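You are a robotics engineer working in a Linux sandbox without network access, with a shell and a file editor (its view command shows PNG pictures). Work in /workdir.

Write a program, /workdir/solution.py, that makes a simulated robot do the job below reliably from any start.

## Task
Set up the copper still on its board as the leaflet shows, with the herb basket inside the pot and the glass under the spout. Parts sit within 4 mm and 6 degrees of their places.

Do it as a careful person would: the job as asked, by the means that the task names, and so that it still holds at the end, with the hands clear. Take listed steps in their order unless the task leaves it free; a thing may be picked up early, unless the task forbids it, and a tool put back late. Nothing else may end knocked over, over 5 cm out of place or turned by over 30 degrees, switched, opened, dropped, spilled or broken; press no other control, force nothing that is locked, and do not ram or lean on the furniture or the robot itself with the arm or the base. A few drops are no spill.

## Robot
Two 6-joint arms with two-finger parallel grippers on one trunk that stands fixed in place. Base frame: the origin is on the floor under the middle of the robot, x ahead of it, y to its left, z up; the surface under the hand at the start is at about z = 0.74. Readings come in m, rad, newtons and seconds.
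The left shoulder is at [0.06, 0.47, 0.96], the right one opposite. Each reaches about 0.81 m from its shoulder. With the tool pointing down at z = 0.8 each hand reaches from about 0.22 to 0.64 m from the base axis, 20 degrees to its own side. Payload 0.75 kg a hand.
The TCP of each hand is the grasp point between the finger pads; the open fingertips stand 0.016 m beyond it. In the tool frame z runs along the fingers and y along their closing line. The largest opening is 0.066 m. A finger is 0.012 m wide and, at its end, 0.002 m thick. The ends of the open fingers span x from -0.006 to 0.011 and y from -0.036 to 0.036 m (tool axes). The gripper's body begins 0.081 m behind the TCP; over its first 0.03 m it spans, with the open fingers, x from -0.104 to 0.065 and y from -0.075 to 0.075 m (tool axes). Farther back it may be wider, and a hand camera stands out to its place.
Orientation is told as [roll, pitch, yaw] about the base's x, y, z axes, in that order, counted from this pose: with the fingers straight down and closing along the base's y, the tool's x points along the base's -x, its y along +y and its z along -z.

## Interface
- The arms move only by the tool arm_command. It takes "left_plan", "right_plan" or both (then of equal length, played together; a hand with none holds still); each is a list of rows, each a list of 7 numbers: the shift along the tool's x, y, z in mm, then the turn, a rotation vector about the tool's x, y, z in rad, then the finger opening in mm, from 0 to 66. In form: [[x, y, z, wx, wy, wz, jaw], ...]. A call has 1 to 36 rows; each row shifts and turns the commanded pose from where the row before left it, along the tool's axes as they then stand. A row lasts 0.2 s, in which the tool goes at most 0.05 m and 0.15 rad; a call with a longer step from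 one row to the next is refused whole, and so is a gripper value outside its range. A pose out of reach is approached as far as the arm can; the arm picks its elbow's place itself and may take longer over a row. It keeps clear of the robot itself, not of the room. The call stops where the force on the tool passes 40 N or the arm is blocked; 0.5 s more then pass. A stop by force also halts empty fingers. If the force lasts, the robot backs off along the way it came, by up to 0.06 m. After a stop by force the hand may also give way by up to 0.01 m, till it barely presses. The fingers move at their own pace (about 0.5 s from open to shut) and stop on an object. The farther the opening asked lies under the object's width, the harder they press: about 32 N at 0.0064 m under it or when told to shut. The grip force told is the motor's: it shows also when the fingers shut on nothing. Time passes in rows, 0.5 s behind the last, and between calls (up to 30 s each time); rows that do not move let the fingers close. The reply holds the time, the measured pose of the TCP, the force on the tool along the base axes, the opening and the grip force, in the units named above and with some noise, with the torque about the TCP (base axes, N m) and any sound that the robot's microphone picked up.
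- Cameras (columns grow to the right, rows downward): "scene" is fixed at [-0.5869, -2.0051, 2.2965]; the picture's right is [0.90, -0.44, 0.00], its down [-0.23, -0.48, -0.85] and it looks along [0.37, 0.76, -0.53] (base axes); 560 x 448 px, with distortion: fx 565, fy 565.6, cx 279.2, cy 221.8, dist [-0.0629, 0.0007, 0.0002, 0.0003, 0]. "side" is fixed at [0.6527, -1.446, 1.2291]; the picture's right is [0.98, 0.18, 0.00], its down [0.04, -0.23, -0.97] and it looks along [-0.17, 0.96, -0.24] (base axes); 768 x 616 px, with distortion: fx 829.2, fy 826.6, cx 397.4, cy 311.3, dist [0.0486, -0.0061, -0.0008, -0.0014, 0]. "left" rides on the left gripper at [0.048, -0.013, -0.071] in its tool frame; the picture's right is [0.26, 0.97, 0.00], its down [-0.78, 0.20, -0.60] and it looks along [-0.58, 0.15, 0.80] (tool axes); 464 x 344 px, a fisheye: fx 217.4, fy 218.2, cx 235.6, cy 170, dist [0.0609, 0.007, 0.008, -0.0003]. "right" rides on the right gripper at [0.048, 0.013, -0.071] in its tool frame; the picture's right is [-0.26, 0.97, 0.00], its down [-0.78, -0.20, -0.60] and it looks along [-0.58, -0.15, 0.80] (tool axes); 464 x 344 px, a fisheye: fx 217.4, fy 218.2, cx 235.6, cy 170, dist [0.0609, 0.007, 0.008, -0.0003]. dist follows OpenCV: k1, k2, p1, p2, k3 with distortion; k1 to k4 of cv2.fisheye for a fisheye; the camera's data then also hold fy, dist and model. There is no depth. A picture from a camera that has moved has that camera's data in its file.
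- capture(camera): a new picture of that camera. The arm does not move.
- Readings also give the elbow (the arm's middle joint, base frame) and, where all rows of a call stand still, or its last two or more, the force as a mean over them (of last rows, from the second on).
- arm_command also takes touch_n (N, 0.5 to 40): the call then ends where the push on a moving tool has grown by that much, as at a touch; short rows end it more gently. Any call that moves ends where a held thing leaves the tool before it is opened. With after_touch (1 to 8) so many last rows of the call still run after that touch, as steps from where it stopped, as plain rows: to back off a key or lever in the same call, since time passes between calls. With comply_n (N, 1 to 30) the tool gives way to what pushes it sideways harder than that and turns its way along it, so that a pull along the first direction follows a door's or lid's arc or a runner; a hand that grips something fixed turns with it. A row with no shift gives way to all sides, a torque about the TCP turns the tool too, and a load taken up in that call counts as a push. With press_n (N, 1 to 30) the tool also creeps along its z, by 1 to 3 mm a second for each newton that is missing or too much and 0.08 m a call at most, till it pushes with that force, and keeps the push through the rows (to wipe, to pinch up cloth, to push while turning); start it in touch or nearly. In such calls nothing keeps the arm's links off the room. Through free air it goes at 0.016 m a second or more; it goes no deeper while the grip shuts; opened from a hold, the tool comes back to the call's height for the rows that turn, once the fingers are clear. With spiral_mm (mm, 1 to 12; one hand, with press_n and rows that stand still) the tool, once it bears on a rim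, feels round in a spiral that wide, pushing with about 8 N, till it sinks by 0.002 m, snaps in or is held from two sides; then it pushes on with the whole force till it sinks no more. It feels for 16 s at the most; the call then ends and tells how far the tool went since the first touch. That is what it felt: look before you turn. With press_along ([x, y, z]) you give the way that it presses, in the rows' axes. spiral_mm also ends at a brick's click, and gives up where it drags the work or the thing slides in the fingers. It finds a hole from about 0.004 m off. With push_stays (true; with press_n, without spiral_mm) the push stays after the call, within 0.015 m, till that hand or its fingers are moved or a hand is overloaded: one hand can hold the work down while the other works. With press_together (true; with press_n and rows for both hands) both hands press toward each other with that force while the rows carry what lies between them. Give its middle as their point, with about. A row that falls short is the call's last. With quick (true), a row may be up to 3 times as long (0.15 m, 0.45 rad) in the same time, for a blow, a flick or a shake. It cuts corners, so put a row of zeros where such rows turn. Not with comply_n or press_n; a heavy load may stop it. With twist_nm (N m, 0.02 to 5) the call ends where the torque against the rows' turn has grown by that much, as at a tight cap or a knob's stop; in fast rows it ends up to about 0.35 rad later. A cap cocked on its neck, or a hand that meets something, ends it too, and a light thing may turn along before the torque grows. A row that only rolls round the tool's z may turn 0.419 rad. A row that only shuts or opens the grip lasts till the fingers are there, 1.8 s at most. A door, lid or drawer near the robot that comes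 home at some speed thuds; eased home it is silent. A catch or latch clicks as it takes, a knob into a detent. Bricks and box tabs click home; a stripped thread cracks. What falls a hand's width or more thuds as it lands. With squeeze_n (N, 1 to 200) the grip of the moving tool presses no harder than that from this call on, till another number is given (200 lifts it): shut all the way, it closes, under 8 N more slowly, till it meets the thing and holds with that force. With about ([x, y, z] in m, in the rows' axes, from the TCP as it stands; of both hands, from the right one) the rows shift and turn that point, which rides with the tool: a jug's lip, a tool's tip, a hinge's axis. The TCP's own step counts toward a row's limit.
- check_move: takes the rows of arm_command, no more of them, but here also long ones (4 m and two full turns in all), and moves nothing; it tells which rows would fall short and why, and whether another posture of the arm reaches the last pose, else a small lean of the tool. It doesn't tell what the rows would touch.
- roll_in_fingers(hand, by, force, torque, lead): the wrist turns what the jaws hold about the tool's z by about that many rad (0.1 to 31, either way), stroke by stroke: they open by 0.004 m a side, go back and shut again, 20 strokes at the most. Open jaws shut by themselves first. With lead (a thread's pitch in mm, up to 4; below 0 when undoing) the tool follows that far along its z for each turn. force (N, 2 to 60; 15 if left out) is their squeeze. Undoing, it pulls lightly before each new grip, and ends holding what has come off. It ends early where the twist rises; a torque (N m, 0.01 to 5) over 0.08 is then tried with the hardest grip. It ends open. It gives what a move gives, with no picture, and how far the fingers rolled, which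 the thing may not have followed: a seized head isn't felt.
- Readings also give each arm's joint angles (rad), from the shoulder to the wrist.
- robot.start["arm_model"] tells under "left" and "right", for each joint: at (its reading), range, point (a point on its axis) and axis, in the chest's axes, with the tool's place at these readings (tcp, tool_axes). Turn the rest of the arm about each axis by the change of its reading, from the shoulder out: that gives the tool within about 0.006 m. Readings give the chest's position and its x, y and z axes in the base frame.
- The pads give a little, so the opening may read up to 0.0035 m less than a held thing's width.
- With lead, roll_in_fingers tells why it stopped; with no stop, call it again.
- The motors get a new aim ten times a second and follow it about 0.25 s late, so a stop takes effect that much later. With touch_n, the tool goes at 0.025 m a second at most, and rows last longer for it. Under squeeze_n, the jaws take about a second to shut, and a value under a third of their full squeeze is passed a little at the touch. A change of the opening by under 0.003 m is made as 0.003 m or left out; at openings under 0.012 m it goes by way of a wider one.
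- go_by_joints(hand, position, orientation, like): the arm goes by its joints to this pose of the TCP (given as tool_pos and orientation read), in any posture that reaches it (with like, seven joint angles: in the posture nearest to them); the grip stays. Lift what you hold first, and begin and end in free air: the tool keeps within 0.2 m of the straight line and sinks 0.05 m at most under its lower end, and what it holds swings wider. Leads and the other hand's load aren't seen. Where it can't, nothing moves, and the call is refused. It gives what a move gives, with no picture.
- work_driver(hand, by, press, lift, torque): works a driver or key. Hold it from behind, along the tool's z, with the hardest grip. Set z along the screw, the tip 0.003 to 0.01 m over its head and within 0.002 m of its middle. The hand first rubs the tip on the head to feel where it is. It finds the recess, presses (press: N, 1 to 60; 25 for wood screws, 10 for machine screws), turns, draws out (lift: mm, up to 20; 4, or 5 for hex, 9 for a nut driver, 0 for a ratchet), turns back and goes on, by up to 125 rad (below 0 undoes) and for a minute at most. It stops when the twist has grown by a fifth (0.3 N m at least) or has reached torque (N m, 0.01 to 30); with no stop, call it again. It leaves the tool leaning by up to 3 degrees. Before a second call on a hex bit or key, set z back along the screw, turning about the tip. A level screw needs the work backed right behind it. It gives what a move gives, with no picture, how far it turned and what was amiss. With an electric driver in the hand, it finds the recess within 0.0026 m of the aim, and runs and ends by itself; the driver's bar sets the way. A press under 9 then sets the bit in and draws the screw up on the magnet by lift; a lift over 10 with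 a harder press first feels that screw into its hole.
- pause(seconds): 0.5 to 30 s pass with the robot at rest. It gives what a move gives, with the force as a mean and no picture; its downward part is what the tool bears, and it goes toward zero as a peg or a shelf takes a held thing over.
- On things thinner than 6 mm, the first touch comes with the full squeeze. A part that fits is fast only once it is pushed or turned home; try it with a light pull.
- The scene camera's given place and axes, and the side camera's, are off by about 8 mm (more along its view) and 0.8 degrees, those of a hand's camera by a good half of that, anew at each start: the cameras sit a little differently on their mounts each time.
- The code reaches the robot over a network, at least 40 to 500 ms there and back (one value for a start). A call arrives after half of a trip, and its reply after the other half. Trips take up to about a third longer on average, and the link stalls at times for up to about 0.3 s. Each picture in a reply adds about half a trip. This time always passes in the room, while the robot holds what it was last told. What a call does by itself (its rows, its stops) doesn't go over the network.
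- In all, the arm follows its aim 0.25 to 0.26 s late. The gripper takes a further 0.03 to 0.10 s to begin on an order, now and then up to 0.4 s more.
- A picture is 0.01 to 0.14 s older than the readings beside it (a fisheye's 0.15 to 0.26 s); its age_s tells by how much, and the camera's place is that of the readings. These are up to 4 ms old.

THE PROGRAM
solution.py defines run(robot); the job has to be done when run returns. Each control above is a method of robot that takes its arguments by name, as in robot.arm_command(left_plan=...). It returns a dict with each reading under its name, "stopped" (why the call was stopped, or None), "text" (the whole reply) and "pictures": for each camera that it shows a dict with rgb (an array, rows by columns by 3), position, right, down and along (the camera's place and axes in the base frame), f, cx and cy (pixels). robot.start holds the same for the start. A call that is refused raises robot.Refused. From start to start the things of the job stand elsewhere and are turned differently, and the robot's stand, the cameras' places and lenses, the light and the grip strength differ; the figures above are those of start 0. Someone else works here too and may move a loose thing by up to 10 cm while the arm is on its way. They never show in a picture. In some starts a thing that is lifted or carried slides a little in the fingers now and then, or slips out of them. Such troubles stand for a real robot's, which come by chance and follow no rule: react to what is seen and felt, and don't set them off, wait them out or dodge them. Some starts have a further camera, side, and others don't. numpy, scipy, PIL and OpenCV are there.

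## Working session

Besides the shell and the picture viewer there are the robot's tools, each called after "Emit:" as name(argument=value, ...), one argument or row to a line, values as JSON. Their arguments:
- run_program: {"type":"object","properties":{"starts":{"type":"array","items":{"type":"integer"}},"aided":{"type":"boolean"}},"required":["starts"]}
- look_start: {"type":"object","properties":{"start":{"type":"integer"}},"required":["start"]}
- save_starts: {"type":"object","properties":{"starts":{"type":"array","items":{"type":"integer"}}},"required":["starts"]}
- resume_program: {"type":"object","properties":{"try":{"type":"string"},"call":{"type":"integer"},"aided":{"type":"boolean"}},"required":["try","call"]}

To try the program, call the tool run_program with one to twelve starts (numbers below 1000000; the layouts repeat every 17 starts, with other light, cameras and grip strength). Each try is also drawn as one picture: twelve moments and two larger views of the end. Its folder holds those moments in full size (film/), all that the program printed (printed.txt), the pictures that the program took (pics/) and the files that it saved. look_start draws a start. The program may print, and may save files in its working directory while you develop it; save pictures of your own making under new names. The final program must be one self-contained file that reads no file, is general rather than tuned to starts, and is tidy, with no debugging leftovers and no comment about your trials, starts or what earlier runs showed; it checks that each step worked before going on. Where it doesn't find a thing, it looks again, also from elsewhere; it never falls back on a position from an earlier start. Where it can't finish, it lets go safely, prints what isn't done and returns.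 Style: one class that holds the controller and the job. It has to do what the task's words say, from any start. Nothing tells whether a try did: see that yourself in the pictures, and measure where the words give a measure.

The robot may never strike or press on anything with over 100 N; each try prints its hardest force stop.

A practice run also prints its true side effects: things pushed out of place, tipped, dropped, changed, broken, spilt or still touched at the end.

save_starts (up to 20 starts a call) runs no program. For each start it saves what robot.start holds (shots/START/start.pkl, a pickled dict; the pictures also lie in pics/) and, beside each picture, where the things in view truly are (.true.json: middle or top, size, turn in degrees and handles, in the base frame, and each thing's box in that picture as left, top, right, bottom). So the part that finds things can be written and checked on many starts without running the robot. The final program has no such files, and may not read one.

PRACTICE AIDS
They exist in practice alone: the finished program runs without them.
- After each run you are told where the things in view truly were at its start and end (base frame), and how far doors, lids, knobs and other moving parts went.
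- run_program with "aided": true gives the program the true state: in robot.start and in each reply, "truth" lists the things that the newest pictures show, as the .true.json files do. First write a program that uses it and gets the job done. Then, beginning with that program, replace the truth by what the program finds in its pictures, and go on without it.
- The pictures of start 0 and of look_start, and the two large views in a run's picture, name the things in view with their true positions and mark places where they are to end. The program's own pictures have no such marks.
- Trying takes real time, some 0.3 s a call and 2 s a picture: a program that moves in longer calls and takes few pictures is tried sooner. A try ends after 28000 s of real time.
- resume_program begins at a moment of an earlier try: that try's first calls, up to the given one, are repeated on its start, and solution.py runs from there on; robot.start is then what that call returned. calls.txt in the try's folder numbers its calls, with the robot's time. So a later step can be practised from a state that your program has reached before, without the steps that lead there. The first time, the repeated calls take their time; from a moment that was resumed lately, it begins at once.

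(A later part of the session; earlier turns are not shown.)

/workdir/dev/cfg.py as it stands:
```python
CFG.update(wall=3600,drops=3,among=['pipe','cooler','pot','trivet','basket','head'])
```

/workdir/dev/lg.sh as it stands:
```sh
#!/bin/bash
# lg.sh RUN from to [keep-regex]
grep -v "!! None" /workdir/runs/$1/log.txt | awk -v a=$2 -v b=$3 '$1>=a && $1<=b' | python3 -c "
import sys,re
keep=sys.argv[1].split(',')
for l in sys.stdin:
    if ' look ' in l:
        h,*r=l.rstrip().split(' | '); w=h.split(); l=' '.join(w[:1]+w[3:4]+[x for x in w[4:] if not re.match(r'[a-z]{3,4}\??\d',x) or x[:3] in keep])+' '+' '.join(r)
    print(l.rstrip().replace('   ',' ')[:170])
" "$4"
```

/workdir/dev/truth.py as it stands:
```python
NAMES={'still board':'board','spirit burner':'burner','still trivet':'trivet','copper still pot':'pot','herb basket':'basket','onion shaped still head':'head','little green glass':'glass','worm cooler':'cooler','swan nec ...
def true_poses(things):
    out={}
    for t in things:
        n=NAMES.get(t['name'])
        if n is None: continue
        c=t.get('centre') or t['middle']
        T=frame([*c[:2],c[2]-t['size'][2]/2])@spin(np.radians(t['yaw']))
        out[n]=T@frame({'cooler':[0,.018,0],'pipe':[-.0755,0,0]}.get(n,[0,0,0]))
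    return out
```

```bash
cd /workdir; dev/lg.sh 025_start56 0 10000 tri,pot,bur | head -120
```

```text
2 t2 SURVEY
2 t2 TOUR
46 t103 ===== burner wall 212
46 t103 PICK left burner tilt 60 at (0.0 0.0 24.0) from (33.2 14.7 74.0) q (0.5 0.8 1.9 1.4 1.1 -2.6)
48 l burn92 lean 0.0 true z740 tilt 0 d(0.6 4.2 0.0)
50 t142  MOVED burner (-37.0 -71.0 0.0) yaw 11.0 tilt 0
50 l burn?15 lean 0.0 true z740 tilt 0 d(37.6 75.2 0.0)
51 l burn?19 lean 0.0 true z740 tilt 0 d(37.6 75.2 0.0)
51 t142 FAIL in pick Lost('the burner is not where it was')
51 t142 FAIL in advance Lost('the burner is not where it was')
51 t142 RECOVER
52 t144 jaw l 66 -> 66.1 F 0.2
55 t155 jaw r 66 -> 66.1 F 0.1
55 t155 LOSE burner
55 t155 FIND_AGAIN burner
57 l pot87
57 t160 watch az -67 dip 61 d 0.25
59 l triv93
59 t166 watch az -159 dip 46 d 0.25
62 l triv82
62 t179 watch az 83 dip 61 d 0.25
62 t179 PICK left burner tilt 60 at (0.0 0.0 24.0) from (29.5 7.5 74.0) q (0.6 0.8 1.7 1.2 1.2 -2.5)
65 l burn86 lean 0.3 true z740 tilt 0 d(0.3 2.9 -0.0)
67 l burn80 lean 0.0 true z740 tilt 0 d(0.2 2.9 0.0)
69 l burn81 lean 0.3 true z740 tilt 0 d(0.2 2.8 -0.1)
74 l burn79 lean 0.2 true z740 tilt 0 d(0.2 2.8 -0.1)
75 t211 jaw l 0 -> 46.4 F 31.1
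77 l burn79 grip (-0.2 0.2 24.3) w46.4 lean 0.8 true z761 tilt 0 d(-0.8 3.0 -0.4)
77 t213 INSERT left burner
80 l burn82 grip (-0.2 0.1 24.3) w46.4 seat (-0.3 0.3 25.9) lean 0.6 true z784 tilt 0 d(2.3 2.4 -0.0)
83 r burn87 grip (-0.7 -0.7 24.5) w46.4 seat (-0.9 1.4 25.7) lean 0.7 true z784 tilt 0 d(1.8 3.3 -0.3)
83 t234 watch az 36 dip 4 d 0.21
88 l burn79 grip (-0.6 -0.6 24.5) w46.4 seat (0.1 -1.4 15.6) lean 0.2 true z774 tilt 1 d(0.8 3.5 -0.4)
91 r burn75 grip (-0.7 -0.8 24.4) w46.4 seat (1.4 -1.0 17.4) lean 0.4 true z776 tilt 1 d(1.0 2.9 -0.6)
91 t250 watch az 85 dip 31 d 0.32
95 t256  drive l 1 err (2.0 -0.8 7.5) 0.5deg F(-7.8 4.7 0.9)
96 l burn77 grip (-0.6 -0.7 24.4) w46.4 seat (1.5 -1.1 17.3) lean 0.4 true z776 tilt 1 d(1.2 2.8 -0.7)
97 r burn76 grip (-0.6 -0.7 24.4) w46.4 seat (1.5 -1.0 17.4) lean 0.5 true z776 tilt 1 d(1.2 2.9 -0.6)
102 l burn78 grip (-0.6 -0.8 24.4) w46.4 seat (-1.9 -0.3 6.7) lean 1.0 true z765 tilt 0 d(0.8 3.6 -0.3)
103 r burn75 grip (-0.6 -0.8 24.4) w46.4 seat (-1.9 -0.4 6.7) lean 1.0 true z765 tilt 0 d(0.8 3.6 -0.3)
108 l burn71 grip (-0.5 -0.7 24.3) w46.4 seat (-0.2 0.8 8.1) lean 0.8 true z766 tilt 0 d(1.5 2.7 0.1)
109 r burn71 grip (-0.6 -0.7 24.3) w46.4 seat (-0.2 0.8 8.1) lean 0.8 true z766 tilt 0 d(1.5 2.8 0.1)
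114 l burn76 grip (-0.5 -0.6 24.3) w46.4 seat (0.2 0.2 10.2) lean 0.4 true z768 tilt 1 d(0.9 3.2 0.2)
115 r burn79 grip (-0.5 -0.6 24.3) w46.4 seat (0.2 0.2 10.2) lean 0.4 true z768 tilt 1 d(0.9 3.2 0.2)
115 t276 LOWER left burner
117 l burn84 grip (-0.7 -0.9 24.5) w46.4 seat (1.2 -0.9 0.5) lean 1.3 true z759 tilt 0 d(0.9 3.1 -0.5)
118 r burn60 grip (-0.7 -0.9 24.5) w46.4 seat (1.2 -0.9 0.6) lean 1.2 true z759 tilt 0 d(0.9 3.1 -0.4)
118 t278 LET_GO left burner
119 t280 jaw l 60 -> 60.6 F 0.0
120 l burn83 seat (1.0 -0.6 -0.9) lean 0.6 true z758 tilt 0 d(0.8 3.3 -0.9)
121 t283  drive l 1 err (-3.6 2.0 -5.0) 0.7deg F(-6.9 3.5 -1.1)
121 t283 INSPECT burner
122 l burn78 seat (0.9 -0.7 -1.8) lean 0.6 true z758 tilt 0 d(0.7 3.1 -1.8)
123 r burn?45 seat (0.9 -0.7 -1.8) lean 0.6 true z758 tilt 0 d(0.7 3.1 -1.8)
123 t283 ===== trivet wall 372
123 t283 PICK left trivet tilt 45 at (-11.9 -44.4 60.5) from (30.7 38.0 74.0) q (0.2 0.6 1.8 0.4 1.4 -2.8)
126 l triv88 lean 0.0 true z740 tilt 0 d(0.4 4.7 0.0)
128 l triv76 lean 0.0 true z740 tilt 0 d(0.4 4.7 -0.0)
130 l triv81 lean 0.0 true z740 tilt 0 d(0.4 4.7 -0.0)
135 l triv76 lean 0.0 true z740 tilt 0 d(0.4 4.7 -0.0)
137 t313 jaw l 0 -> 7.8 F 31.2
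139 l triv71 grip (-12.4 -43.8 61.6) w7.8 lean 1.5 true z757 tilt 1 d(0.4 4.5 -0.2)
139 t315 INSERT left trivet
141 t330  drive l 3 err (-0.8 4.2 -6.7) 1.1deg F(2.1 -0.9 -4.1)
142 l triv82 burn77 grip (-12.5 -43.8 61.8) w7.8 seat (-1.0 4.4 18.2) yaw 0.6 lean 0.9 true z777 tilt 1 d(0.8 3.2 -0.9)
143 t337  drive r 1 err (3.1 -2.5 3.8) 0.4deg F(9.5 8.6 -0.6)
144 r triv84 burn67 grip (-12.6 -43.8 61.8) w7.8 seat (0.3 3.3 20.2) yaw 0.7 lean 0.9 true z779 tilt 1 d(1.0 4.0 -0.8)
144 t337 watch az 40 dip 31 d 0.21
147 l triv81 burn83 grip (-12.6 -43.8 61.9) w7.8 seat (-0.2 0.1 16.6) yaw -0.1 lean 0.1 true z775 tilt 0 d(0.5 2.8 -0.4)
149 r pot83 triv72 grip (-12.6 -43.8 61.9) w7.8 seat (1.2 -0.2 18.0) yaw -0.0 lean 0.1 true z776 tilt 0 d(0.9 3.5 -0.0)
149 t345 watch az 3 dip 28 d 0.32
152 t350  drive l 1 err (-1.2 2.1 -4.9) 0.4deg F(1.5 -0.5 -4.3)
154 l triv78 burn81 grip (-12.5 -43.8 62.0) w7.8 seat (-0.5 1.3 10.8) yaw -0.1 lean 0.1 true z770 tilt 0 d(0.2 4.0 -1.3)
155 r pot81 triv78 grip (-12.5 -43.8 61.9) w7.8 seat (-0.4 1.2 11.1) yaw -0.1 lean 0.2 true z770 tilt 0 d(0.3 3.9 -0.9)
160 l triv80 burn83 grip (-12.5 -43.8 61.9) w7.8 seat (-1.0 -0.1 11.9) yaw 0.1 lean 0.2 true z770 tilt 0 d(0.7 2.6 -0.1)
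161 r pot78 triv75 grip (-12.5 -43.8 61.9) w7.8 seat (-1.0 -0.1 11.9) yaw 0.1 lean 0.3 true z770 tilt 0 d(0.7 2.7 -0.1)
164 t363  drive l 1 err (0.4 2.2 -2.2) 0.1deg F(18.6 -18.5 -3.3)
165 t364  drive l 1 err (-2.2 0.8 -4.2) 0.2deg F(21.3 -19.3 -6.2)
166 l triv82 burn83 grip (-12.5 -43.8 62.0) w7.8 seat (-2.7 0.4 7.0) yaw 0.0 lean 0.1 true z765 tilt 0 d(-0.0 3.2 -0.0)
167 r pot82 triv79 grip (-12.5 -43.8 62.0) w7.8 seat (-2.7 0.4 7.0) yaw 0.0 lean 0.1 true z765 tilt 0 d(-0.0 3.2 -0.0)
170 t369  drive l 1 err (0.8 -3.0 4.2) 0.3deg F(-19.4 16.8 -2.4)
171 t370  drive l 1 err (2.1 -1.2 4.5) 0.5deg F(11.2 -9.2 -0.9)
172 l triv68/5 burn83 grip (-12.5 -43.9 62.2) w7.8 seat (3.8 -1.4 15.2) yaw 0.5 lean 1.6 true z773 tilt 2 d(0.5 3.3 0.2)
173 r pot81 triv73 grip (-12.5 -43.9 62.2) w7.8 seat (3.9 -1.6 15.1) yaw 0.5 lean 1.7 true z773 tilt 2 d(0.6 3.2 0.1)
174 t372  !! stopped in row 3 (left hand): the force on the tool passed its limit at 40 N (the readings are from after the stop); the commanded pose is now the measured o
177 t376  drive l 1 err (0.5 -1.4 5.2) 0.5deg F(13.6 -12.2 -2.5)
178 t378  drive l 1 err (-3.0 2.2 -5.6) 1.0deg F(-13.8 13.2 -3.7)
179 t379  drive l 1 err (2.3 -1.6 6.4) 0.7deg F(12.7 -11.6 -1.1)
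180 l triv53 burn79 grip (-12.5 -43.9 62.4) w7.8 seat (4.2 -3.5 17.9) yaw 0.5 lean 3.7 true z776 tilt 5 d(1.9 2.3 -0.1)
181 r pot83 triv68 grip (-12.5 -43.9 62.4) w7.8 seat (4.4 -3.5 17.8) yaw 0.5 lean 4.0 true z776 tilt 5 d(2.0 2.3 -0.2)
182 t381  drive l 1 err (-1.6 -1.4 -0.6) 0.4deg F(-21.2 17.4 -3.2)
183 t383  drive l 1 err (-0.7 0.3 -2.3) 0.4deg F(-19.1 16.4 -3.9)
185 t386  !! stopped in row 4 (left hand): the force on the tool passed its limit at 40 N (the readings are from after the stop); the commanded pose is now the measured o
188 l triv78 burn83 grip (-12.5 -43.9 62.5) w7.5 seat (-0.2 -1.1 10.1) yaw -0.0 lean 0.9 true z768 tilt 1 d(0.4 2.6 0.1)
189 r pot78 triv74 grip (-12.5 -43.9 62.5) w7.5 seat (-0.1 -1.2 10.1) yaw -0.0 lean 1.0 true z768 tilt 1 d(0.5 2.6 0.1)
190 t390  !! stopped in row 3 (left hand): the force on the tool passed its limit at 40 N (the readings are from after the stop); the commanded pose is now the measured o
193 t394  drive l 1 err (0.7 -0.5 -2.6) 0.3deg F(20.3 -18.1 -4.7)
194 t395  !! stopped in row 3 (left hand): the force on the tool passed its limit at 40 N (the readings are from after the stop); the commanded pose is now the measured o
196 t398  drive l 1 err (-1.7 0.3 -5.2) 0.4deg F(22.9 -20.7 -4.6)
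196 t398  drive l 1 err (-1.7 0.3 -5.2) 0.4deg F(22.9 -20.7 -4.6)
197 t399  drive l 1 err (0.2 0.7 1.6) 0.4deg F(22.2 -18.5 -4.3)
198 l triv77 burn87 grip (-12.5 -43.9 62.7) w7.5 seat (1.2 -0.6 14.1) yaw 0.2 lean 2.3 true z771 tilt 3 d(1.8 2.2 1.1)
198 t399 LOWER left trivet
199 t402  drive l 1 err (1.0 -1.3 8.8) 0.6deg F(7.9 -6.4 -1.6)
200 l triv83 grip (-12.3 -44.0 62.3) w7.5 seat (0.5 -1.8 7.8) yaw -0.4 lean 0.5 true z766 tilt 1 d(0.1 3.0 -0.2)
201 r pot83 triv75 grip (-12.3 -44.0 62.4) w7.5 seat (0.5 -1.8 7.7) yaw -0.4 lean 0.5 true z766 tilt 1 d(0.2 3.0 -0.3)
203 l triv81 burn83 grip (-12.3 -44.0 62.4) w7.5 seat (-0.0 -3.2 17.6) yaw -0.5 lean 0.8 true z776 tilt 1 d(0.6 2.6 -0.4)
204 t410  drive r 2 err (-3.2 -4.0 -5.2) 0.9deg F(-0.9 -0.9 -2.8)
205 r triv82 pot83 burn67 grip (-12.3 -44.1 62.4) w7.5 seat (0.1 -2.5 16.7) yaw -0.5 lean 0.7 true z775 tilt 1 d(0.8 2.3 -0.3)
205 t410 watch az 85 dip 31 d 0.32
206 t412  drive l 1 err (-0.0 0.4 1.2) 0.2deg F(20.1 -17.1 -2.9)
207 t413  drive l 1 err (0.2 -1.9 5.3) 0.6deg F(3.3 -3.9 -1.8)
208 t415  drive l 1 err (1.5 1.0 3.1) 0.3deg F(-22.4 19.5 -3.2)
209 t416  drive l 1 err (-1.0 2.1 -9.8) 0.9deg F(-14.7 13.0 -6.1)
210 l triv62 grip (-12.4 -44.0 62.7) w7.5 seat (-1.7 1.9 1.9) yaw -0.2 lean 0.2 true z761 tilt 2 d(-0.0 3.7 -1.1)
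211 r triv70 pot91 burn68 grip (-12.3 -44.0 62.8) w7.5 seat (-1.2 1.9 2.2) yaw -0.2 lean 0.6 true z762 tilt 2 d(-0.5 3.7 -1.8)
212 t418  drive l 1 err (2.4 -1.9 9.4) 0.6deg F(14.0 -12.4 -0.1)
214 t421  !! stopped in row 4 (left hand): the force on the tool passed its limit at 40 N (the readings are from after the stop); the commanded pose is now the measured o
216 t424  drive l 1 err (0.3 -0.9 1.0) 0.2deg F(19.9 -18.0 -2.8)
216 t424  drive l 1 err (0.3 -0.9 1.0) 0.2deg F(19.9 -18.0 -2.8)Exception ignored on flushing sys.stdout:
BrokenPipeError: [Errno 32] Broken pipe
```

View /workdir/runs/025_start56/film.png

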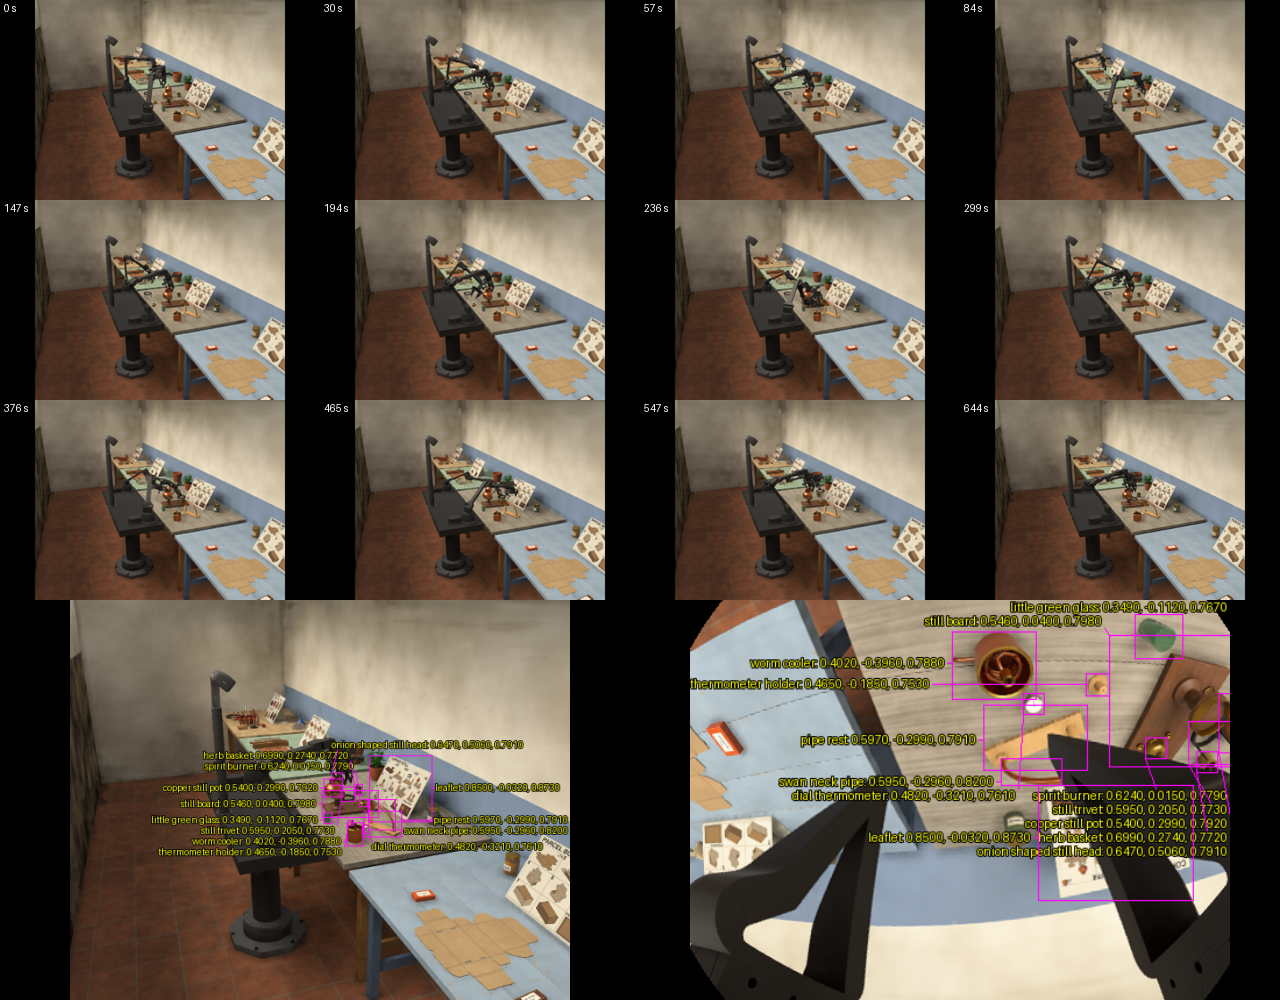

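```bash
cd /workdir; dev/lg.sh 025_start56 217 10000 tri | cut -c1-150 | awk 'NR<=125' ; cat dev/tail_log.py | head -150
```

```text
218 l triv79 grip (-12.2 -44.0 62.8) w7.5 seat (-1.8 -0.1 8.3) yaw -0.2 lean 1.0 true z767 tilt 1 d(0.9 2.6 -0.7)
219 r triv79 grip (-12.2 -44.0 62.9) w7.5 seat (-1.6 -0.2 8.2) yaw -0.2 lean 1.1 true z767 tilt 1 d(1.1 2.6 -0.8)
221 t429  drive l 1 err (-1.5 1.8 -6.2) 0.4deg F(-12.9 11.9 -6.0)
223 t431  !! stopped in row 3 (left hand): the force on the tool passed its limit at 40 N (the readings are from after the stop); the commanded pose i
226 l triv79 grip (-12.2 -44.0 63.0) w7.5 seat (-0.6 -1.2 10.6) yaw -0.5 lean 1.9 true z769 tilt 2 d(1.1 2.6 -0.5)
227 r triv79 grip (-12.2 -44.0 63.1) w7.5 seat (-0.4 -1.2 10.4) yaw -0.5 lean 2.1 true z770 tilt 3 d(1.3 3.5 -1.6)
229 t437  drive l 1 err (2.3 -1.4 4.8) 0.7deg F(-12.0 8.7 -2.7)
230 t439  drive l 1 err (-0.4 2.1 -5.6) 0.4deg F(-12.6 8.2 -5.7)
232 l triv80 grip (-12.1 -44.0 62.9) w7.5 seat (-0.8 1.0 8.7) yaw -0.4 lean 0.2 true z767 tilt 0 d(-0.1 2.8 -0.3)
233 r triv78 grip (-12.0 -44.0 63.0) w7.5 seat (-0.7 1.0 8.8) yaw -0.4 lean 0.2 true z768 tilt 0 d(-0.0 2.8 -1.3)
235 t444  drive l 1 err (2.4 -1.2 14.2) 1.0deg F(-16.9 14.3 -0.4)
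236 t445  drive l 1 err (-2.6 0.3 -4.5) 0.4deg F(21.8 -17.1 -3.0)
238 l triv80 grip (-12.0 -44.0 63.1) w7.5 seat (-1.0 -0.4 10.5) yaw 0.1 lean 0.8 true z769 tilt 1 d(0.6 2.3 -0.5)
239 r triv79 grip (-12.0 -44.0 63.1) w7.5 seat (-0.7 -0.3 10.5) yaw 0.1 lean 0.9 true z769 tilt 1 d(0.9 2.4 -0.5)
240 t449  drive l 1 err (1.6 -2.2 4.6) 0.8deg F(7.8 -7.3 -2.4)
242 t452  drive l 1 err (0.3 0.1 -6.5) 0.5deg F(-9.9 9.1 -5.3)
244 l triv81 grip (-11.8 -44.0 62.9) w7.5 seat (-1.6 -0.5 7.5) yaw -0.2 lean 0.8 true z766 tilt 1 d(1.1 3.2 -0.5)
245 r triv80 grip (-11.8 -44.0 62.9) w7.5 seat (-1.6 -0.5 7.6) yaw -0.2 lean 0.8 true z766 tilt 1 d(1.1 3.2 -0.4)
249 t460  drive l 1 err (-0.5 -1.0 7.0) 0.3deg F(0.3 -1.7 -1.8)
250 l triv?41 grip (-11.8 -44.0 62.9) w7.2 seat (-1.1 -1.2 18.2) yaw -0.2 lean 1.0 true z777 tilt 6 d(-1.5 3.5 -0.9)
250 t460 LOWER left trivet
251 t463  drive l 1 err (2.2 -1.3 16.9) 1.0deg F(-10.0 7.5 1.7)
252 l triv84 grip (-11.6 -44.0 64.1) w7.2 seat (8.5 -4.2 15.7) yaw -1.0 lean 7.1 true z775 tilt 7 d(4.2 1.5 -1.3)
253 r triv78 grip (-11.6 -44.0 63.9) w7.2 seat (8.6 -4.0 16.1) yaw -1.0 lean 7.1 true z775 tilt 7 d(4.2 1.7 -1.0)
254 t465  drive l 1 err (1.2 -1.5 6.2) 0.7deg F(15.8 -15.4 -1.8)
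255 l triv87 grip (-11.3 -44.2 63.0) w7.2 seat (10.1 -6.7 18.4) yaw -1.4 lean 7.8 true z776 tilt 8 d(4.7 1.0 0.3)
256 t471  drive r 2 err (-1.9 -1.2 -7.0) 1.1deg F(-3.1 -6.2 -2.1)
257 r triv80 grip (-11.3 -44.2 63.1) w7.2 seat (10.3 -6.0 17.5) yaw -1.4 lean 7.8 true z775 tilt 8 d(5.0 1.7 0.4)
257 t471 watch az 3 dip 28 d 0.32
258 t473  drive l 1 err (-13.6 9.9 10.8) 0.6deg F(-3.5 2.7 -2.9)
259 t475  drive l 1 err (-12.7 10.5 6.2) 0.8deg F(-1.6 2.2 -7.6)
260 t477  drive l 1 err (-12.2 9.1 19.4) 1.6deg F(-3.7 4.0 -4.1)
261 t478  drive l 1 err (-11.4 10.2 34.7) 2.5deg F(-4.9 4.1 0.4)
262 l triv86 grip (-11.3 -44.3 63.0) w7.2 seat (-8.2 7.1 48.0) yaw -0.2 lean 2.3 true z802 tilt 2 d(0.4 3.8 4.0)
263 r triv70/5 grip (-11.2 -44.3 63.1) w7.2 seat (-8.1 5.1 46.4) yaw -0.2 lean 2.0 true z809 tilt 3 d(-2.4 3.8 -4.7)
264 t481  drive l 1 err (-11.2 8.8 40.5) 2.1deg F(-4.4 3.4 1.7)
265 t483  drive l 1 err (-10.1 8.2 39.7) 2.5deg F(-3.3 2.3 1.3)
266 t485  drive l 1 err (-9.5 8.6 42.2) 2.8deg F(-2.8 2.4 -0.1)
267 t487  drive l 1 err (-12.8 10.7 84.0) 6.7deg F(16.8 -12.9 17.0)
268 l triv86 grip (-11.3 -44.3 63.1) w7.2 lean 7.3 true z846 tilt 5 d(9.5 -2.1 19.4)
269 r triv?27 grip (-11.3 -44.3 63.1) w7.2 lean 7.3 true z852 tilt 5 d(9.5 -2.1 13.4)
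270 l triv84 grip (-11.3 -44.2 62.9) w7.2 lean 5.1 true z852 tilt 5 d(3.3 2.1 -0.1)
271 r triv81 grip (-11.2 -44.3 62.9) w7.2 lean 5.0 true z852 tilt 5 d(3.4 1.9 -0.1)
272 t492  drive l 1 err (-12.6 10.4 71.8) 4.6deg F(-5.6 4.2 -8.8)
273 t494  !! stopped in row 4 (left hand): the force on the tool passed its limit at 40 N (the readings are from after the stop); the commanded pose i
274 t495  !! stopped (left hand): the force on the tool passed its limit at 40 N (the readings are from after the stop); the commanded pose is now the
274 t495 FAIL in drive Stopped('the left arm was stopped: stopped in row 4 (left hand): the force on the tool passed its limit at 40 N (the readings a
274 t495 FAIL in drive Stopped('the left arm was stopped: stopped in row 4 (left hand): the force on the tool passed its limit at 40 N (the readings a
274 t495 FAIL in insert Stopped('the left arm was stopped: stopped in row 4 (left hand): the force on the tool passed its limit at 40 N (the readings 
274 t495 FAIL in advance Stopped('the left arm was stopped: stopped in row 4 (left hand): the force on the tool passed its limit at 40 N (the readings
274 t495 RECOVER
275 t496 jaw l 0 -> 7.2 F 31.1
276 t498 jaw r 66 -> 66.1 F 0.1
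277 t505 SET_DOWN left trivet
277 t505 FAIL in set_down Failure('the left arm finds no free way')
277 t505 FAIL in advance Failure('the left arm finds no free way')
277 t505 RECOVER
278 t508 jaw l 0 -> 7.2 F 30.9
279 t510 jaw r 66 -> 66.1 F 0.0
279 t510 SET_DOWN left trivet
279 t510 FAIL in set_down Failure('the left arm finds no free way')
279 t510 FAIL in advance Failure('the left arm finds no free way')
279 t510 RECOVER
280 t513 jaw l 0 -> 7.2 F 31.0
281 t514 jaw r 66 -> 66.1 F 0.1
281 t514 SET_DOWN left trivet
281 t514 FAIL in set_down Failure('the left arm finds no free way')
281 t514 FAIL in advance Failure('the left arm finds no free way')
281 t514 RECOVER
282 t518 jaw l 0 -> 7.2 F 30.9
283 t519 jaw r 66 -> 66.1 F 0.1
283 t519 SET_DOWN left trivet
283 t519 FAIL in set_down Failure('the left arm finds no free way')
283 t519 FAIL in advance Failure('the left arm finds no free way')
283 t519 RECOVER
284 t522 jaw l 0 -> 7.2 F 31.1
285 t524 jaw r 66 -> 66.1 F 0.0
285 t524 SET_DOWN left trivet
285 t524 FAIL in set_down Failure('the left arm finds no free way')
285 t524 FAIL in advance Failure('the left arm finds no free way')
285 t524 RECOVER
286 t527 jaw l 0 -> 7.2 F 31.2
287 t528 jaw r 66 -> 66.1 F 0.1
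287 t528 SET_DOWN left trivet
287 t528 FAIL in set_down Failure('the left arm finds no free way')
287 t528 FAIL in advance Failure('the left arm finds no free way')
287 t528 RECOVER
288 t532 jaw l 0 -> 7.2 F 31.2
289 t533 jaw r 66 -> 66.1 F 0.0
289 t533 SET_DOWN left trivet
289 t533 FAIL in set_down Failure('the left arm finds no free way')
289 t533 FAIL in advance Failure('the left arm finds no free way')
289 t533 RECOVER
290 t537 jaw l 0 -> 7.2 F 31.2
291 t538 jaw r 66 -> 66.1 F 0.0
291 t538 SET_DOWN left trivet
291 t538 FAIL in set_down Failure('the left arm finds no free way')
291 t538 FAIL in advance Failure('the left arm finds no free way')
291 t538 RECOVER
292 t541 jaw l 0 -> 7.2 F 31.4
293 t542 jaw r 66 -> 66.1 F 0.1
293 t542 SET_DOWN left trivet
293 t542 FAIL in set_down Failure('the left arm finds no free way')
293 t542 FAIL in advance Failure('the left arm finds no free way')
293 t542 RECOVER
294 t546 jaw l 0 -> 7.2 F 31.4
295 t547 jaw r 66 -> 66.1 F 0.1
295 t547 SET_DOWN left trivet
295 t547 FAIL in set_down Failure('the left arm finds no free way')
295 t547 FAIL in advance Failure('the left arm finds no free way')
295 t547 RECOVER
296 t550 jaw l 0 -> 7.2 F 31.0
297 t552 jaw r 66 -> 66.1 F 0.1
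297 t552 SET_DOWN left trivet
297 t552 FAIL in set_down Failure('the left arm finds no free way')
297 t552 FAIL in advance Failure('the left arm finds no free way')
297 t552 RECOVER
298 t555 jaw l 0 -> 7.2 F 31.5
299 t556 jaw r 66 -> 66.1 F 0.1
299 t556 SET_DOWN left trivet
299 t556 FAIL in set_down Failure('the left arm finds no free way')
299 t556 FAIL in advance Failure('the left arm finds no free way')
299 t556 RECOVER
300 t560 jaw l 0 -> 7.2 F 31.0
301 t561 jaw r 66 -> 66.1 F 0.1
import pickle,time,os,traceback,resource,faulthandler
from sys import exit
np.set_printoptions(precision=1,suppress=True,linewidth=200)
exec(open('/workdir/dev/truth.py').read())
CFG=dict(resume=None,until=None)
exec(open('/workdir/dev/cfg.py').read())
LOG=open('log.txt','w',buffering=1); T0=time.time(); os.makedirs('v',exist_ok=True); os.makedirs('st',exist_ok=True)
faulthandler.enable(LOG)
class Tap:
    def __init__(s,r): s.r=r; s.start=r.start; s.n=0; s.Refused=r.Refused; s.truth={}; s.fresh={}; s.t=0; s.take(r.start)
    def take(s,r):
        s.t=r.get('t',s.t)
        if r.get('pictures') and 'truth' in r:
            P=true_poses(r['truth']); s.fresh={NAMES[t['name']]:(t,P[NAMES[t['name']]]) for t in r['truth'] if t['name'] in NAMES}; s.moved(); s.truth.update(s.fresh)
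    def moved(s):
        B=getattr(StillBuilder,'me',None)
        for n,(t,P) in s.fresh.items():
            if n in s.truth and B and (n!=getattr(B,'active',None) or not getattr(B,'touched',0)):
                t0,P0=s.truth[n]; d=np.array(t['centre'])-t0['centre']
                if np.linalg.norm(d)>.0015 or abs(t['tilt']-t0['tilt'])>2: say('   MOVED',n,V(d),'yaw',t['yaw']-t0['yaw'],'tilt',t['tilt'])
    def __getattr__(s,k):
        def f(**a):
            r=getattr(s.r,k)(**a); s.n+=1; s.take(r)
            extra=[l for l in r['text'].split('\n') if not l.startswith(('left_','right_','t:','chest','head pan','taken','stops so far')) and 'joints allow' not in l and l.strip()]
            if r.get('stopped') or extra: say('   !!',r.get('stopped'),extra)
            return r
        return f
def say(*a): print(f'{TAP.n} t{TAP.t:.0f}',*a,file=LOG)
def V(x,k=1e3): return '('+' '.join(f'{v*k:.1f}' for v in np.ravel(x))+')'
def wrap(name,before=None,after=None):
    f=getattr(StillBuilder,name)
    def g(B,*a,**k):
        if before: before(B,*a,**k)
        try: r=f(B,*a,**k)
        except Failure as e: say('  FAIL in',name,repr(e)); raise
        if after: after(B,r,*a,**k)
        return r
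    setattr(StillBuilder,name,g)
def tilt_of(T): return np.degrees(np.arccos(-T[2,2]))
def after_look(B,v,hand,names=None):
    n=getattr(B,'active',None); s=f' look {hand[0]} '+' '.join(f"{m[:4]}{'' if f.good else '?'}{f.support*100:.0f}"+(f'/{f.surprise:.0f}' if f.surprise>4.5 else '') for m,f in v.fits.items())
    if n in B.anchor:
        P=B.pose(n)
        if n in B.held_by: s+=f' | grip {V(apply(inverse(B.own_pose(n)),PAD))} w{B.width[B.held_by[n]]*1e3:.1f}'
        if all(m in B.anchor for m in [PARTS[n].support]+['cooler']*(n=='pipe')):
            S=B.seat(n)
            if np.linalg.norm((P-S)[:3,3])<.07: s+=f' | seat {V((P-S)[:3,3])}'+(f' yaw {np.degrees(wrapped(heading(P)-heading(S),PERIOD[n])):.1f}' if n in PERIOD else '')
        s+=f' lean {np.degrees(lean(P)):.1f}'
        if n in TAP.fresh: t,Q=TAP.fresh[n]; s+=f" | true z{Q[2,3]*1e3:.0f} tilt {t['tilt']} d{V((P-Q)[:3,3])}"
    say(s)
    L=dict(v.lens); L['rgb']=cv2.imencode('.png',L['rgb'])[1]
    pickle.dump(dict(lens=L,hand=hand,camera=v.camera,mount=B.mount(hand),poses={m:B.pose(m) for m in B.anchor},tools={h:B.tool(h) for h in HANDS},width=dict(B.width),joints=v.joints,truth=TAP.fresh,fits={m:(f.support,f.count,f.good,f.pose) for m,f in v.fits.items()},active=n),open(f'v/{TAP.n}.pkl','wb'))
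def save(B,tag): pickle.dump(({k:v for k,v in B.__dict__.items() if k not in('robot',)},TAP.n,TAP.truth),open(f'st/{tag}.pkl','wb'))
def before_advance(B,name='review'):
    if getattr(B,'active',None)!=name: B.active=name if name in PARTS else None; B.touched=0; save(B,name); say('=====',name,f'wall {time.time()-T0:.0f}')
    save(B,f'c{TAP.n}')
    if time.time()-T0>CFG.get('wall',2400) or CFG['until']==name: raise SystemExit
def after_drive(B,r,hand,stages,*a,**k):
    e=gap(stages[-1][-1],B.tool(hand)); F=B.reading[hand+'_force']
    if np.linalg.norm(e[:3])>.005 or np.linalg.norm(F)>25 or CFG.get('moves'): say(f'   drive {hand[0]} {len(stages)} err {V(B.tool(hand)[:3,:3]@e[:3])} {np.degrees(np.linalg.norm(e[3:])):.1f}deg F{V(F,1)}')
DR=[]
def before_drive(B,hand,stages,pace=1,learn=True): DR.append(dict(n=TAP.n,hand=hand,q0=B.joints[hand].copy(),want=B.reading_for(hand,stages[-1][-1]),lag=B.lag[hand].copy(),load=B.load_of(hand),own=B.load_of(hand) and B.own_pose(B.load_of(hand)),pace=pace,learn=learn))
def after_drive2(B,r,hand,*a,**k): DR[-1].update(q1=B.joints[hand].copy(),cmd=B.command[hand],F=B.reading[hand+'_force'])
wrap('drive',before_drive,after_drive2)
wrap('look',after=after_look); wrap('advance',before_advance); wrap('review',before_advance); wrap('drive',after=after_drive)
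wrap('pick',lambda B,h,n,i:say('PICK',h,n,f'tilt {tilt_of(B.pose(n)@PARTS[n].frames[i]):.0f} at',V(apply(PARTS[n].frames[i],PAD)),'from',V(B.pose(n)[:3,3],100),'q',V(B.postures(h,B.pose(n)@PARTS[n].frames[i]),1)))
wrap('set_jaw',lambda B,*a,**k:setattr(B,'touched',1),after=lambda B,r,h,o,**k:say(f'  jaw {h[0]} {o*1e3:.0f} -> {B.width[h]*1e3:.1f} F',B.reading[h+'_grip_force']))
wrap('watch',after=lambda B,v,h,t,*a,**k:say(f'  watch az {np.degrees(np.arctan2(v.way[1],v.way[0])):.0f} dip {np.degrees(np.arcsin(-v.way[2])):.0f} d {np.linalg.norm(v.camera[:3,3]-t):.2f}'))
for m in ('insert','lower','set_down','find_again','let_go','survey','recover','inspect','lose','tour','put_away','measure'): wrap(m,lambda B,*a,m=m,**k:say(m.upper(),*[x for x in a if isinstance(x,str)]))
DROPS={}
_send=StillBuilder.send
def send_and_drop(B,hand,aims,**o):
    n=B.load_of(hand)
    if n in DROPS and len(aims)>4:
        if DROPS[n]<=len(aims)-3:
            k=max(DROPS.pop(n),3); why=_send(B,hand,aims[:k])
            if why: return why
            say('   !! None [ TESTDROP z%.0f'%((B.pose(n)[2,3]-TABLE)*1e3),n); B.jaw[hand]=OPEN; _send(B,hand,aims[k:k+3]); B.jaw[hand]=0; _send(B,hand,[B.command[hand]]*4); B.take_control(hand)
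            return 'test drop'
        DROPS[n]-=len(aims)-3
    return _send(B,hand,aims,**o)
StillBuilder.send=send_and_drop
def run(robot):
    global TAP
    if CFG.get('drops'):
        R=np.random.default_rng(int(abs(robot.start['left_tool_pos'][0]*1e4+robot.start['right_tool_pos'][1]*1e8)))
        DROPS.update({str(n):int(R.integers(5,18)) for n in R.choice(CFG.get('among',list(PARTS)),CFG['drops'],replace=False)}); print(DROPS)
    TAP=Tap(robot); B=StillBuilder.me=StillBuilder.__new__(StillBuilder)
    if CFG['resume']:
        D,TAP.n,TAP.truth=pickle.load(open(CFG['resume'],'rb')); B.__dict__.update(dict(suspicion=dict.fromkeys(SHAPES,0.),searches=dict.fromkeys(SHAPES,0),unsafe=np.zeros((0,3)),done=set(),shunned={h:[] for h in HANDS},unproven=set(),mirages={n:[] for n in SHAPES},easy_torque=dict.fromkeys(HANDS,EASY_TORQUE),dead_ends=Counter())); B.__dict__.update(D); B.robot=TAP; B.active=None
        StillBuilder.take_control=lambda *a:None; first=StillBuilder.survey
        def skip(B): StillBuilder.survey=first
        StillBuilder.survey=skip
    else: B.__init__(TAP)
    try: B.build()
    except SystemExit: pass
    except BaseException: traceback.print_exc(file=LOG); print(traceback.format_exc()[-300:])
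    save(B,'end'); pickle.dump(DR,open('st/drives.pkl','wb')); say("END",f"wall {time.time()-T0:.0f} mem {resource.getrusage(0).ru_maxrss//1024}"); print('home:',sum(B.is_home(n) for n in PARTS),f'wall {time.time()-T0:.0f}')
```

```bash
cd /workdir; cat src/3_arm.py
```

```text
# ---------------------------------------------------------------- the arms

HANDS = ("left", "right")
OTHER = {"left": "right", "right": "left"}
SIDE = {"left": 1, "right": -1}
SHOULDER = {hand: np.array([0.06, 0.47 * SIDE[hand], 0.96]) for hand in HANDS}
SENSE = {"left": np.array([-1, 1, 1, -1, 1, -1]), "right": np.ones(6)}
UPPER_ARM, FOREARM, WRIST = np.array([0.06, 0, 0.3]), 0.3, 0.2
LINK_RADIUS = 0.052
CROOK = np.arctan2(UPPER_ARM[0], UPPER_ARM[2])
JOINT_LOW = np.array([-3.054, -1.815, 0.035, -3.054, -1.833, -3.054])
JOINT_HIGH = np.array([3.054, 1.222, 3.107, 3.054, 2.199, 3.054])
FINGERS_DOWN = np.diag([-1.0, 1, -1])
OPEN = 0.066


def aimed(azimuth, tilt):
    """Tool axes: fingers down, then tilted toward the azimuth; they close level."""
    return rotation([0, 0, azimuth]) @ rotation([0, -tilt, 0]) @ FINGERS_DOWN


def linkage(hand, joints):
    """The tool frame and, for each joint, its axis and a point on it."""
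    q = joints * SENSE[hand]
    waist = rotation([0, 0, q[0]])
    elbow = SHOULDER[hand] + waist @ rotation([0, q[1], 0]) @ UPPER_ARM
    forearm = waist @ rotation([0, q[1] + q[2], 0])
    wrist = elbow + FOREARM * forearm[:, 2]
    rolled = forearm @ rotation([0, 0, q[3]])
    axes = rolled @ rotation([0, q[4], 0]) @ rotation([0, 0, q[5]])
    return SimpleNamespace(
        tool=frame(wrist + WRIST * axes[:, 2], axes), elbow=elbow, wrist=wrist,
        axes=np.array([UP, waist[:, 1], waist[:, 1], forearm[:, 2], rolled[:, 1], axes[:, 2]]) * SENSE[hand][:, None],
        points=np.array([SHOULDER[hand], SHOULDER[hand], elbow, wrist, wrist, wrist]))


def joints_for(hand, tools):
    """The joint angles for tool frames, elbow up; an unreachable frame gives a straight arm."""
    wrist = tools[..., :3, 3] - WRIST * tools[..., :3, 2] - SHOULDER[hand]
    x, y, z = np.moveaxis(wrist, -1, 0)
    upper = np.linalg.norm(UPPER_ARM)
    bend = np.arccos(np.clip((x * x + y * y + z * z - upper ** 2 - FOREARM ** 2) / (2 * upper * FOREARM), -1, 1))
    waist = np.arctan2(y, x)
    pitch = np.arctan2(np.hypot(x, y), z) - np.arctan2(FOREARM * np.sin(bend), upper + FOREARM * np.cos(bend))
    cw, sw, cp, sp = np.cos(waist), np.sin(waist), np.cos(pitch + bend), np.sin(pitch + bend)
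    forearm = np.stack([np.stack(row, -1) for row in
                        [(cw * cp, sw * cp, -sp), (-sw, cw, 0 * cw), (cw * sp, sw * sp, cp)]], -2)
    rest = forearm @ tools[..., :3, :3]
    return SENSE[hand] * np.stack([
        waist, pitch - CROOK, bend + CROOK, np.arctan2(rest[..., 1, 2], rest[..., 0, 2]),
        np.arccos(np.clip(rest[..., 2, 2], -1, 1)), np.arctan2(rest[..., 2, 1], -rest[..., 2, 0])], -1)


def strain(joints, spare=0.0):
    """How awkward postures are: infinite at the limits, and near a straight elbow or wrist."""
    bend, wrist = joints[..., 2] - CROOK, joints[..., 4]
    room = np.minimum(joints - JOINT_LOW, JOINT_HIGH - joints).min(-1)
    cost = (6 * np.maximum(1.0 - bend, 0) ** 2 + 8 * np.maximum(0.55 - wrist, 0) ** 2 + (room < 0.04)
            + 4 * np.maximum(0.5 - room, 0) ** 2 + np.abs(joints) @ [0, 0, 0, 0.03, 0, 0.02])
    return np.where((bend > 0.36 + spare) & (wrist > 0.2 + spare) & (room > 0.012 + 0.6 * spare), cost, np.inf)


def torques_of(chain, centre, mass):
    arms = centre - chain.points
    return 9.8 * mass * (chain.axes[:, 1] * arms[:, 0] - chain.axes[:, 0] * arms[:, 1])


def weight_torques(hand, chain):
    """What the weight of the links asks of each joint, in N m."""
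    return (torques_of(chain, (SHOULDER[hand] + chain.elbow) / 2, 0.8) * (np.arange(6) < 2)
            + torques_of(chain, (chain.elbow + chain.wrist) / 2, 0.8) * (np.arange(6) < 3)
            + torques_of(chain, apply(chain.tool, np.array([-0.01, 0, -0.12])), 0.7))


def shoulder_torques(hand, tools, mass):
    """What the arm and a load at the tool ask of the shoulder, in N m, for many tool frames."""
    joints = joints_for(hand, tools) * SENSE[hand]
    outward = np.stack([np.cos(joints[..., 0]), np.sin(joints[..., 0])], -1)
    elbow = np.linalg.norm(UPPER_ARM) * np.sin(joints[..., 1] + CROOK)
    wrist, palm, load = ((((tools @ [0, 0, -back, 1])[..., :2] - SHOULDER[hand][:2]) * outward).sum(-1)
                         for back in (WRIST, 0.12, 0))
    return 9.8 * (0.8 * elbow + 0.4 * wrist + 0.7 * palm + mass * load)


def servo_lag(weight, load):
    """How far a joint's aim has to lead it: the middle of its band of friction, and half that band's width."""
    middle = -np.array([0, 2, 2, 0, 1, 0]) - [0, 3.4, 3, 0, 0, 0] * weight - [0, 3.8, 4.4, 100, 27, 96] * load
    band = np.array([2.3, 7.5, 6.5, 2.5, 3, 1]) + [0, 1.85, 0, 0, 0, 0] * np.abs(weight + load)
    return middle / 1000, band / 1000


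# The finger on the tool's +y side; y counts from the opening at the fingertips.
FINGER_PIECES = [
    [(-2, 0, 16), (8, 0, 16), (-2, 2, 16), (8, 2, 16), (19, 5.5, -38), (19, 25.7, -38),
     (-27, 7, -54), (-27, 14, -54), (-12, 26, -54), (19, 31, -54)],
    [(x, y, z) for x, z in [(19.5, -38), (24, -45), (26, -52), (24, -58), (0, -58)] for y in (6.5, 31)],
    [(x, y, z) for x in (-28, 20) for y in (7, 34) for z in (-54, -90)],
]
FINGER_EDGES = [  # two ends and the way out of the finger
    [(-1.8, 0, 16), (-26.9, 7, -53), (-1, -1, 0)],
    [(-2, 0, 16), (7.9, 0.1, 16), (0, -1, 1)],
    [(8, 2.1, 16), (18.6, 25.7, -37.9), (1, 1, 0.5)],
    [(9.7, 6.4, -43.6), (4.6, 3.5, -17), (-1, -1, 0)],
]


def finger(side):
    mirror = np.array([1, side, 1])
    model = shape(*[convex(np.array(piece) * mirror) for piece in FINGER_PIECES])
    model.hulls = [np.concatenate([crease[0] for crease in s.creases]) for s in model.solids]
    return model


def finger_edges(width):
    """The straight edges of both fingers, by which a hand's camera finds its own place."""
    creases = [straight_crease(*(np.array([a, b]) * MM + [0, width / 2, 0]) * [1, side, 1],
                               np.array(out) * [1, side, 1], 1.5 * MM)
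               for a, b, out in FINGER_EDGES for side in (1, -1)]
    model = shape(solid([], creases, None, np.zeros(3), np.zeros(3)))
    model.solids = ()
    return model


FINGER = {side: finger(side) for side in (1, -1)}
PALM_PIECES = [  # the rail, the wrist, the camera on its bracket, and the fisheye
    [(x, y, z) for x in (-32, 28) for y in (-75, 75) for z in (-100, -81)],
    [(x, y, z) for x in (-32, 28) for y in (-30, 30) for z in (-215, -100)],
    [(x, y, z) for x, z in [(-30, -112), (-30, -146), (-100, -100), (-112, -128), (-75, -146)] for y in (-23, 23)],
    [(x, y, z) for x, z in [(66, -79), (56, -66), (28, -80), (28, -90), (50, -89)] for y in (-24, 24)],
]
PALM = shape(*map(convex, PALM_PIECES))
PALM_CORNERS = np.concatenate(PALM_PIECES) * MM
FINGER_CORNERS = np.concatenate(FINGER_PIECES) * MM


def hand_pieces(tool, width):
    """The shapes of a hand, each with its frame."""
    return [(PALM, tool)] + [(FINGER[side], tool @ frame([0, side * width / 2, 0])) for side in (1, -1)]


FINGER_DISTANCE = distance_table(FINGER[1], 1.5 * MM)
PALM_DISTANCE = distance_table(PALM, 2 * MM)


def hand_room(tool, width, points):
    """The least distance of points from a hand."""
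    local = apply(inverse(tool), points)
    local = local[((local > PALM.low - 0.03) & (local < [0.095, 0.105, 0.045])).all(1)]
    if not len(local):
        return 0.03
    beside = np.c_[local[:, 0], np.abs(local[:, 1]) - width / 2, local[:, 2]]
    return min(PALM_DISTANCE(local).min(), FINGER_DISTANCE(beside).min())


def finger_corners(width):
    corners = FINGER_CORNERS + [0, width / 2, 0]
    return np.r_[corners, corners * [1, -1, 1]]
```

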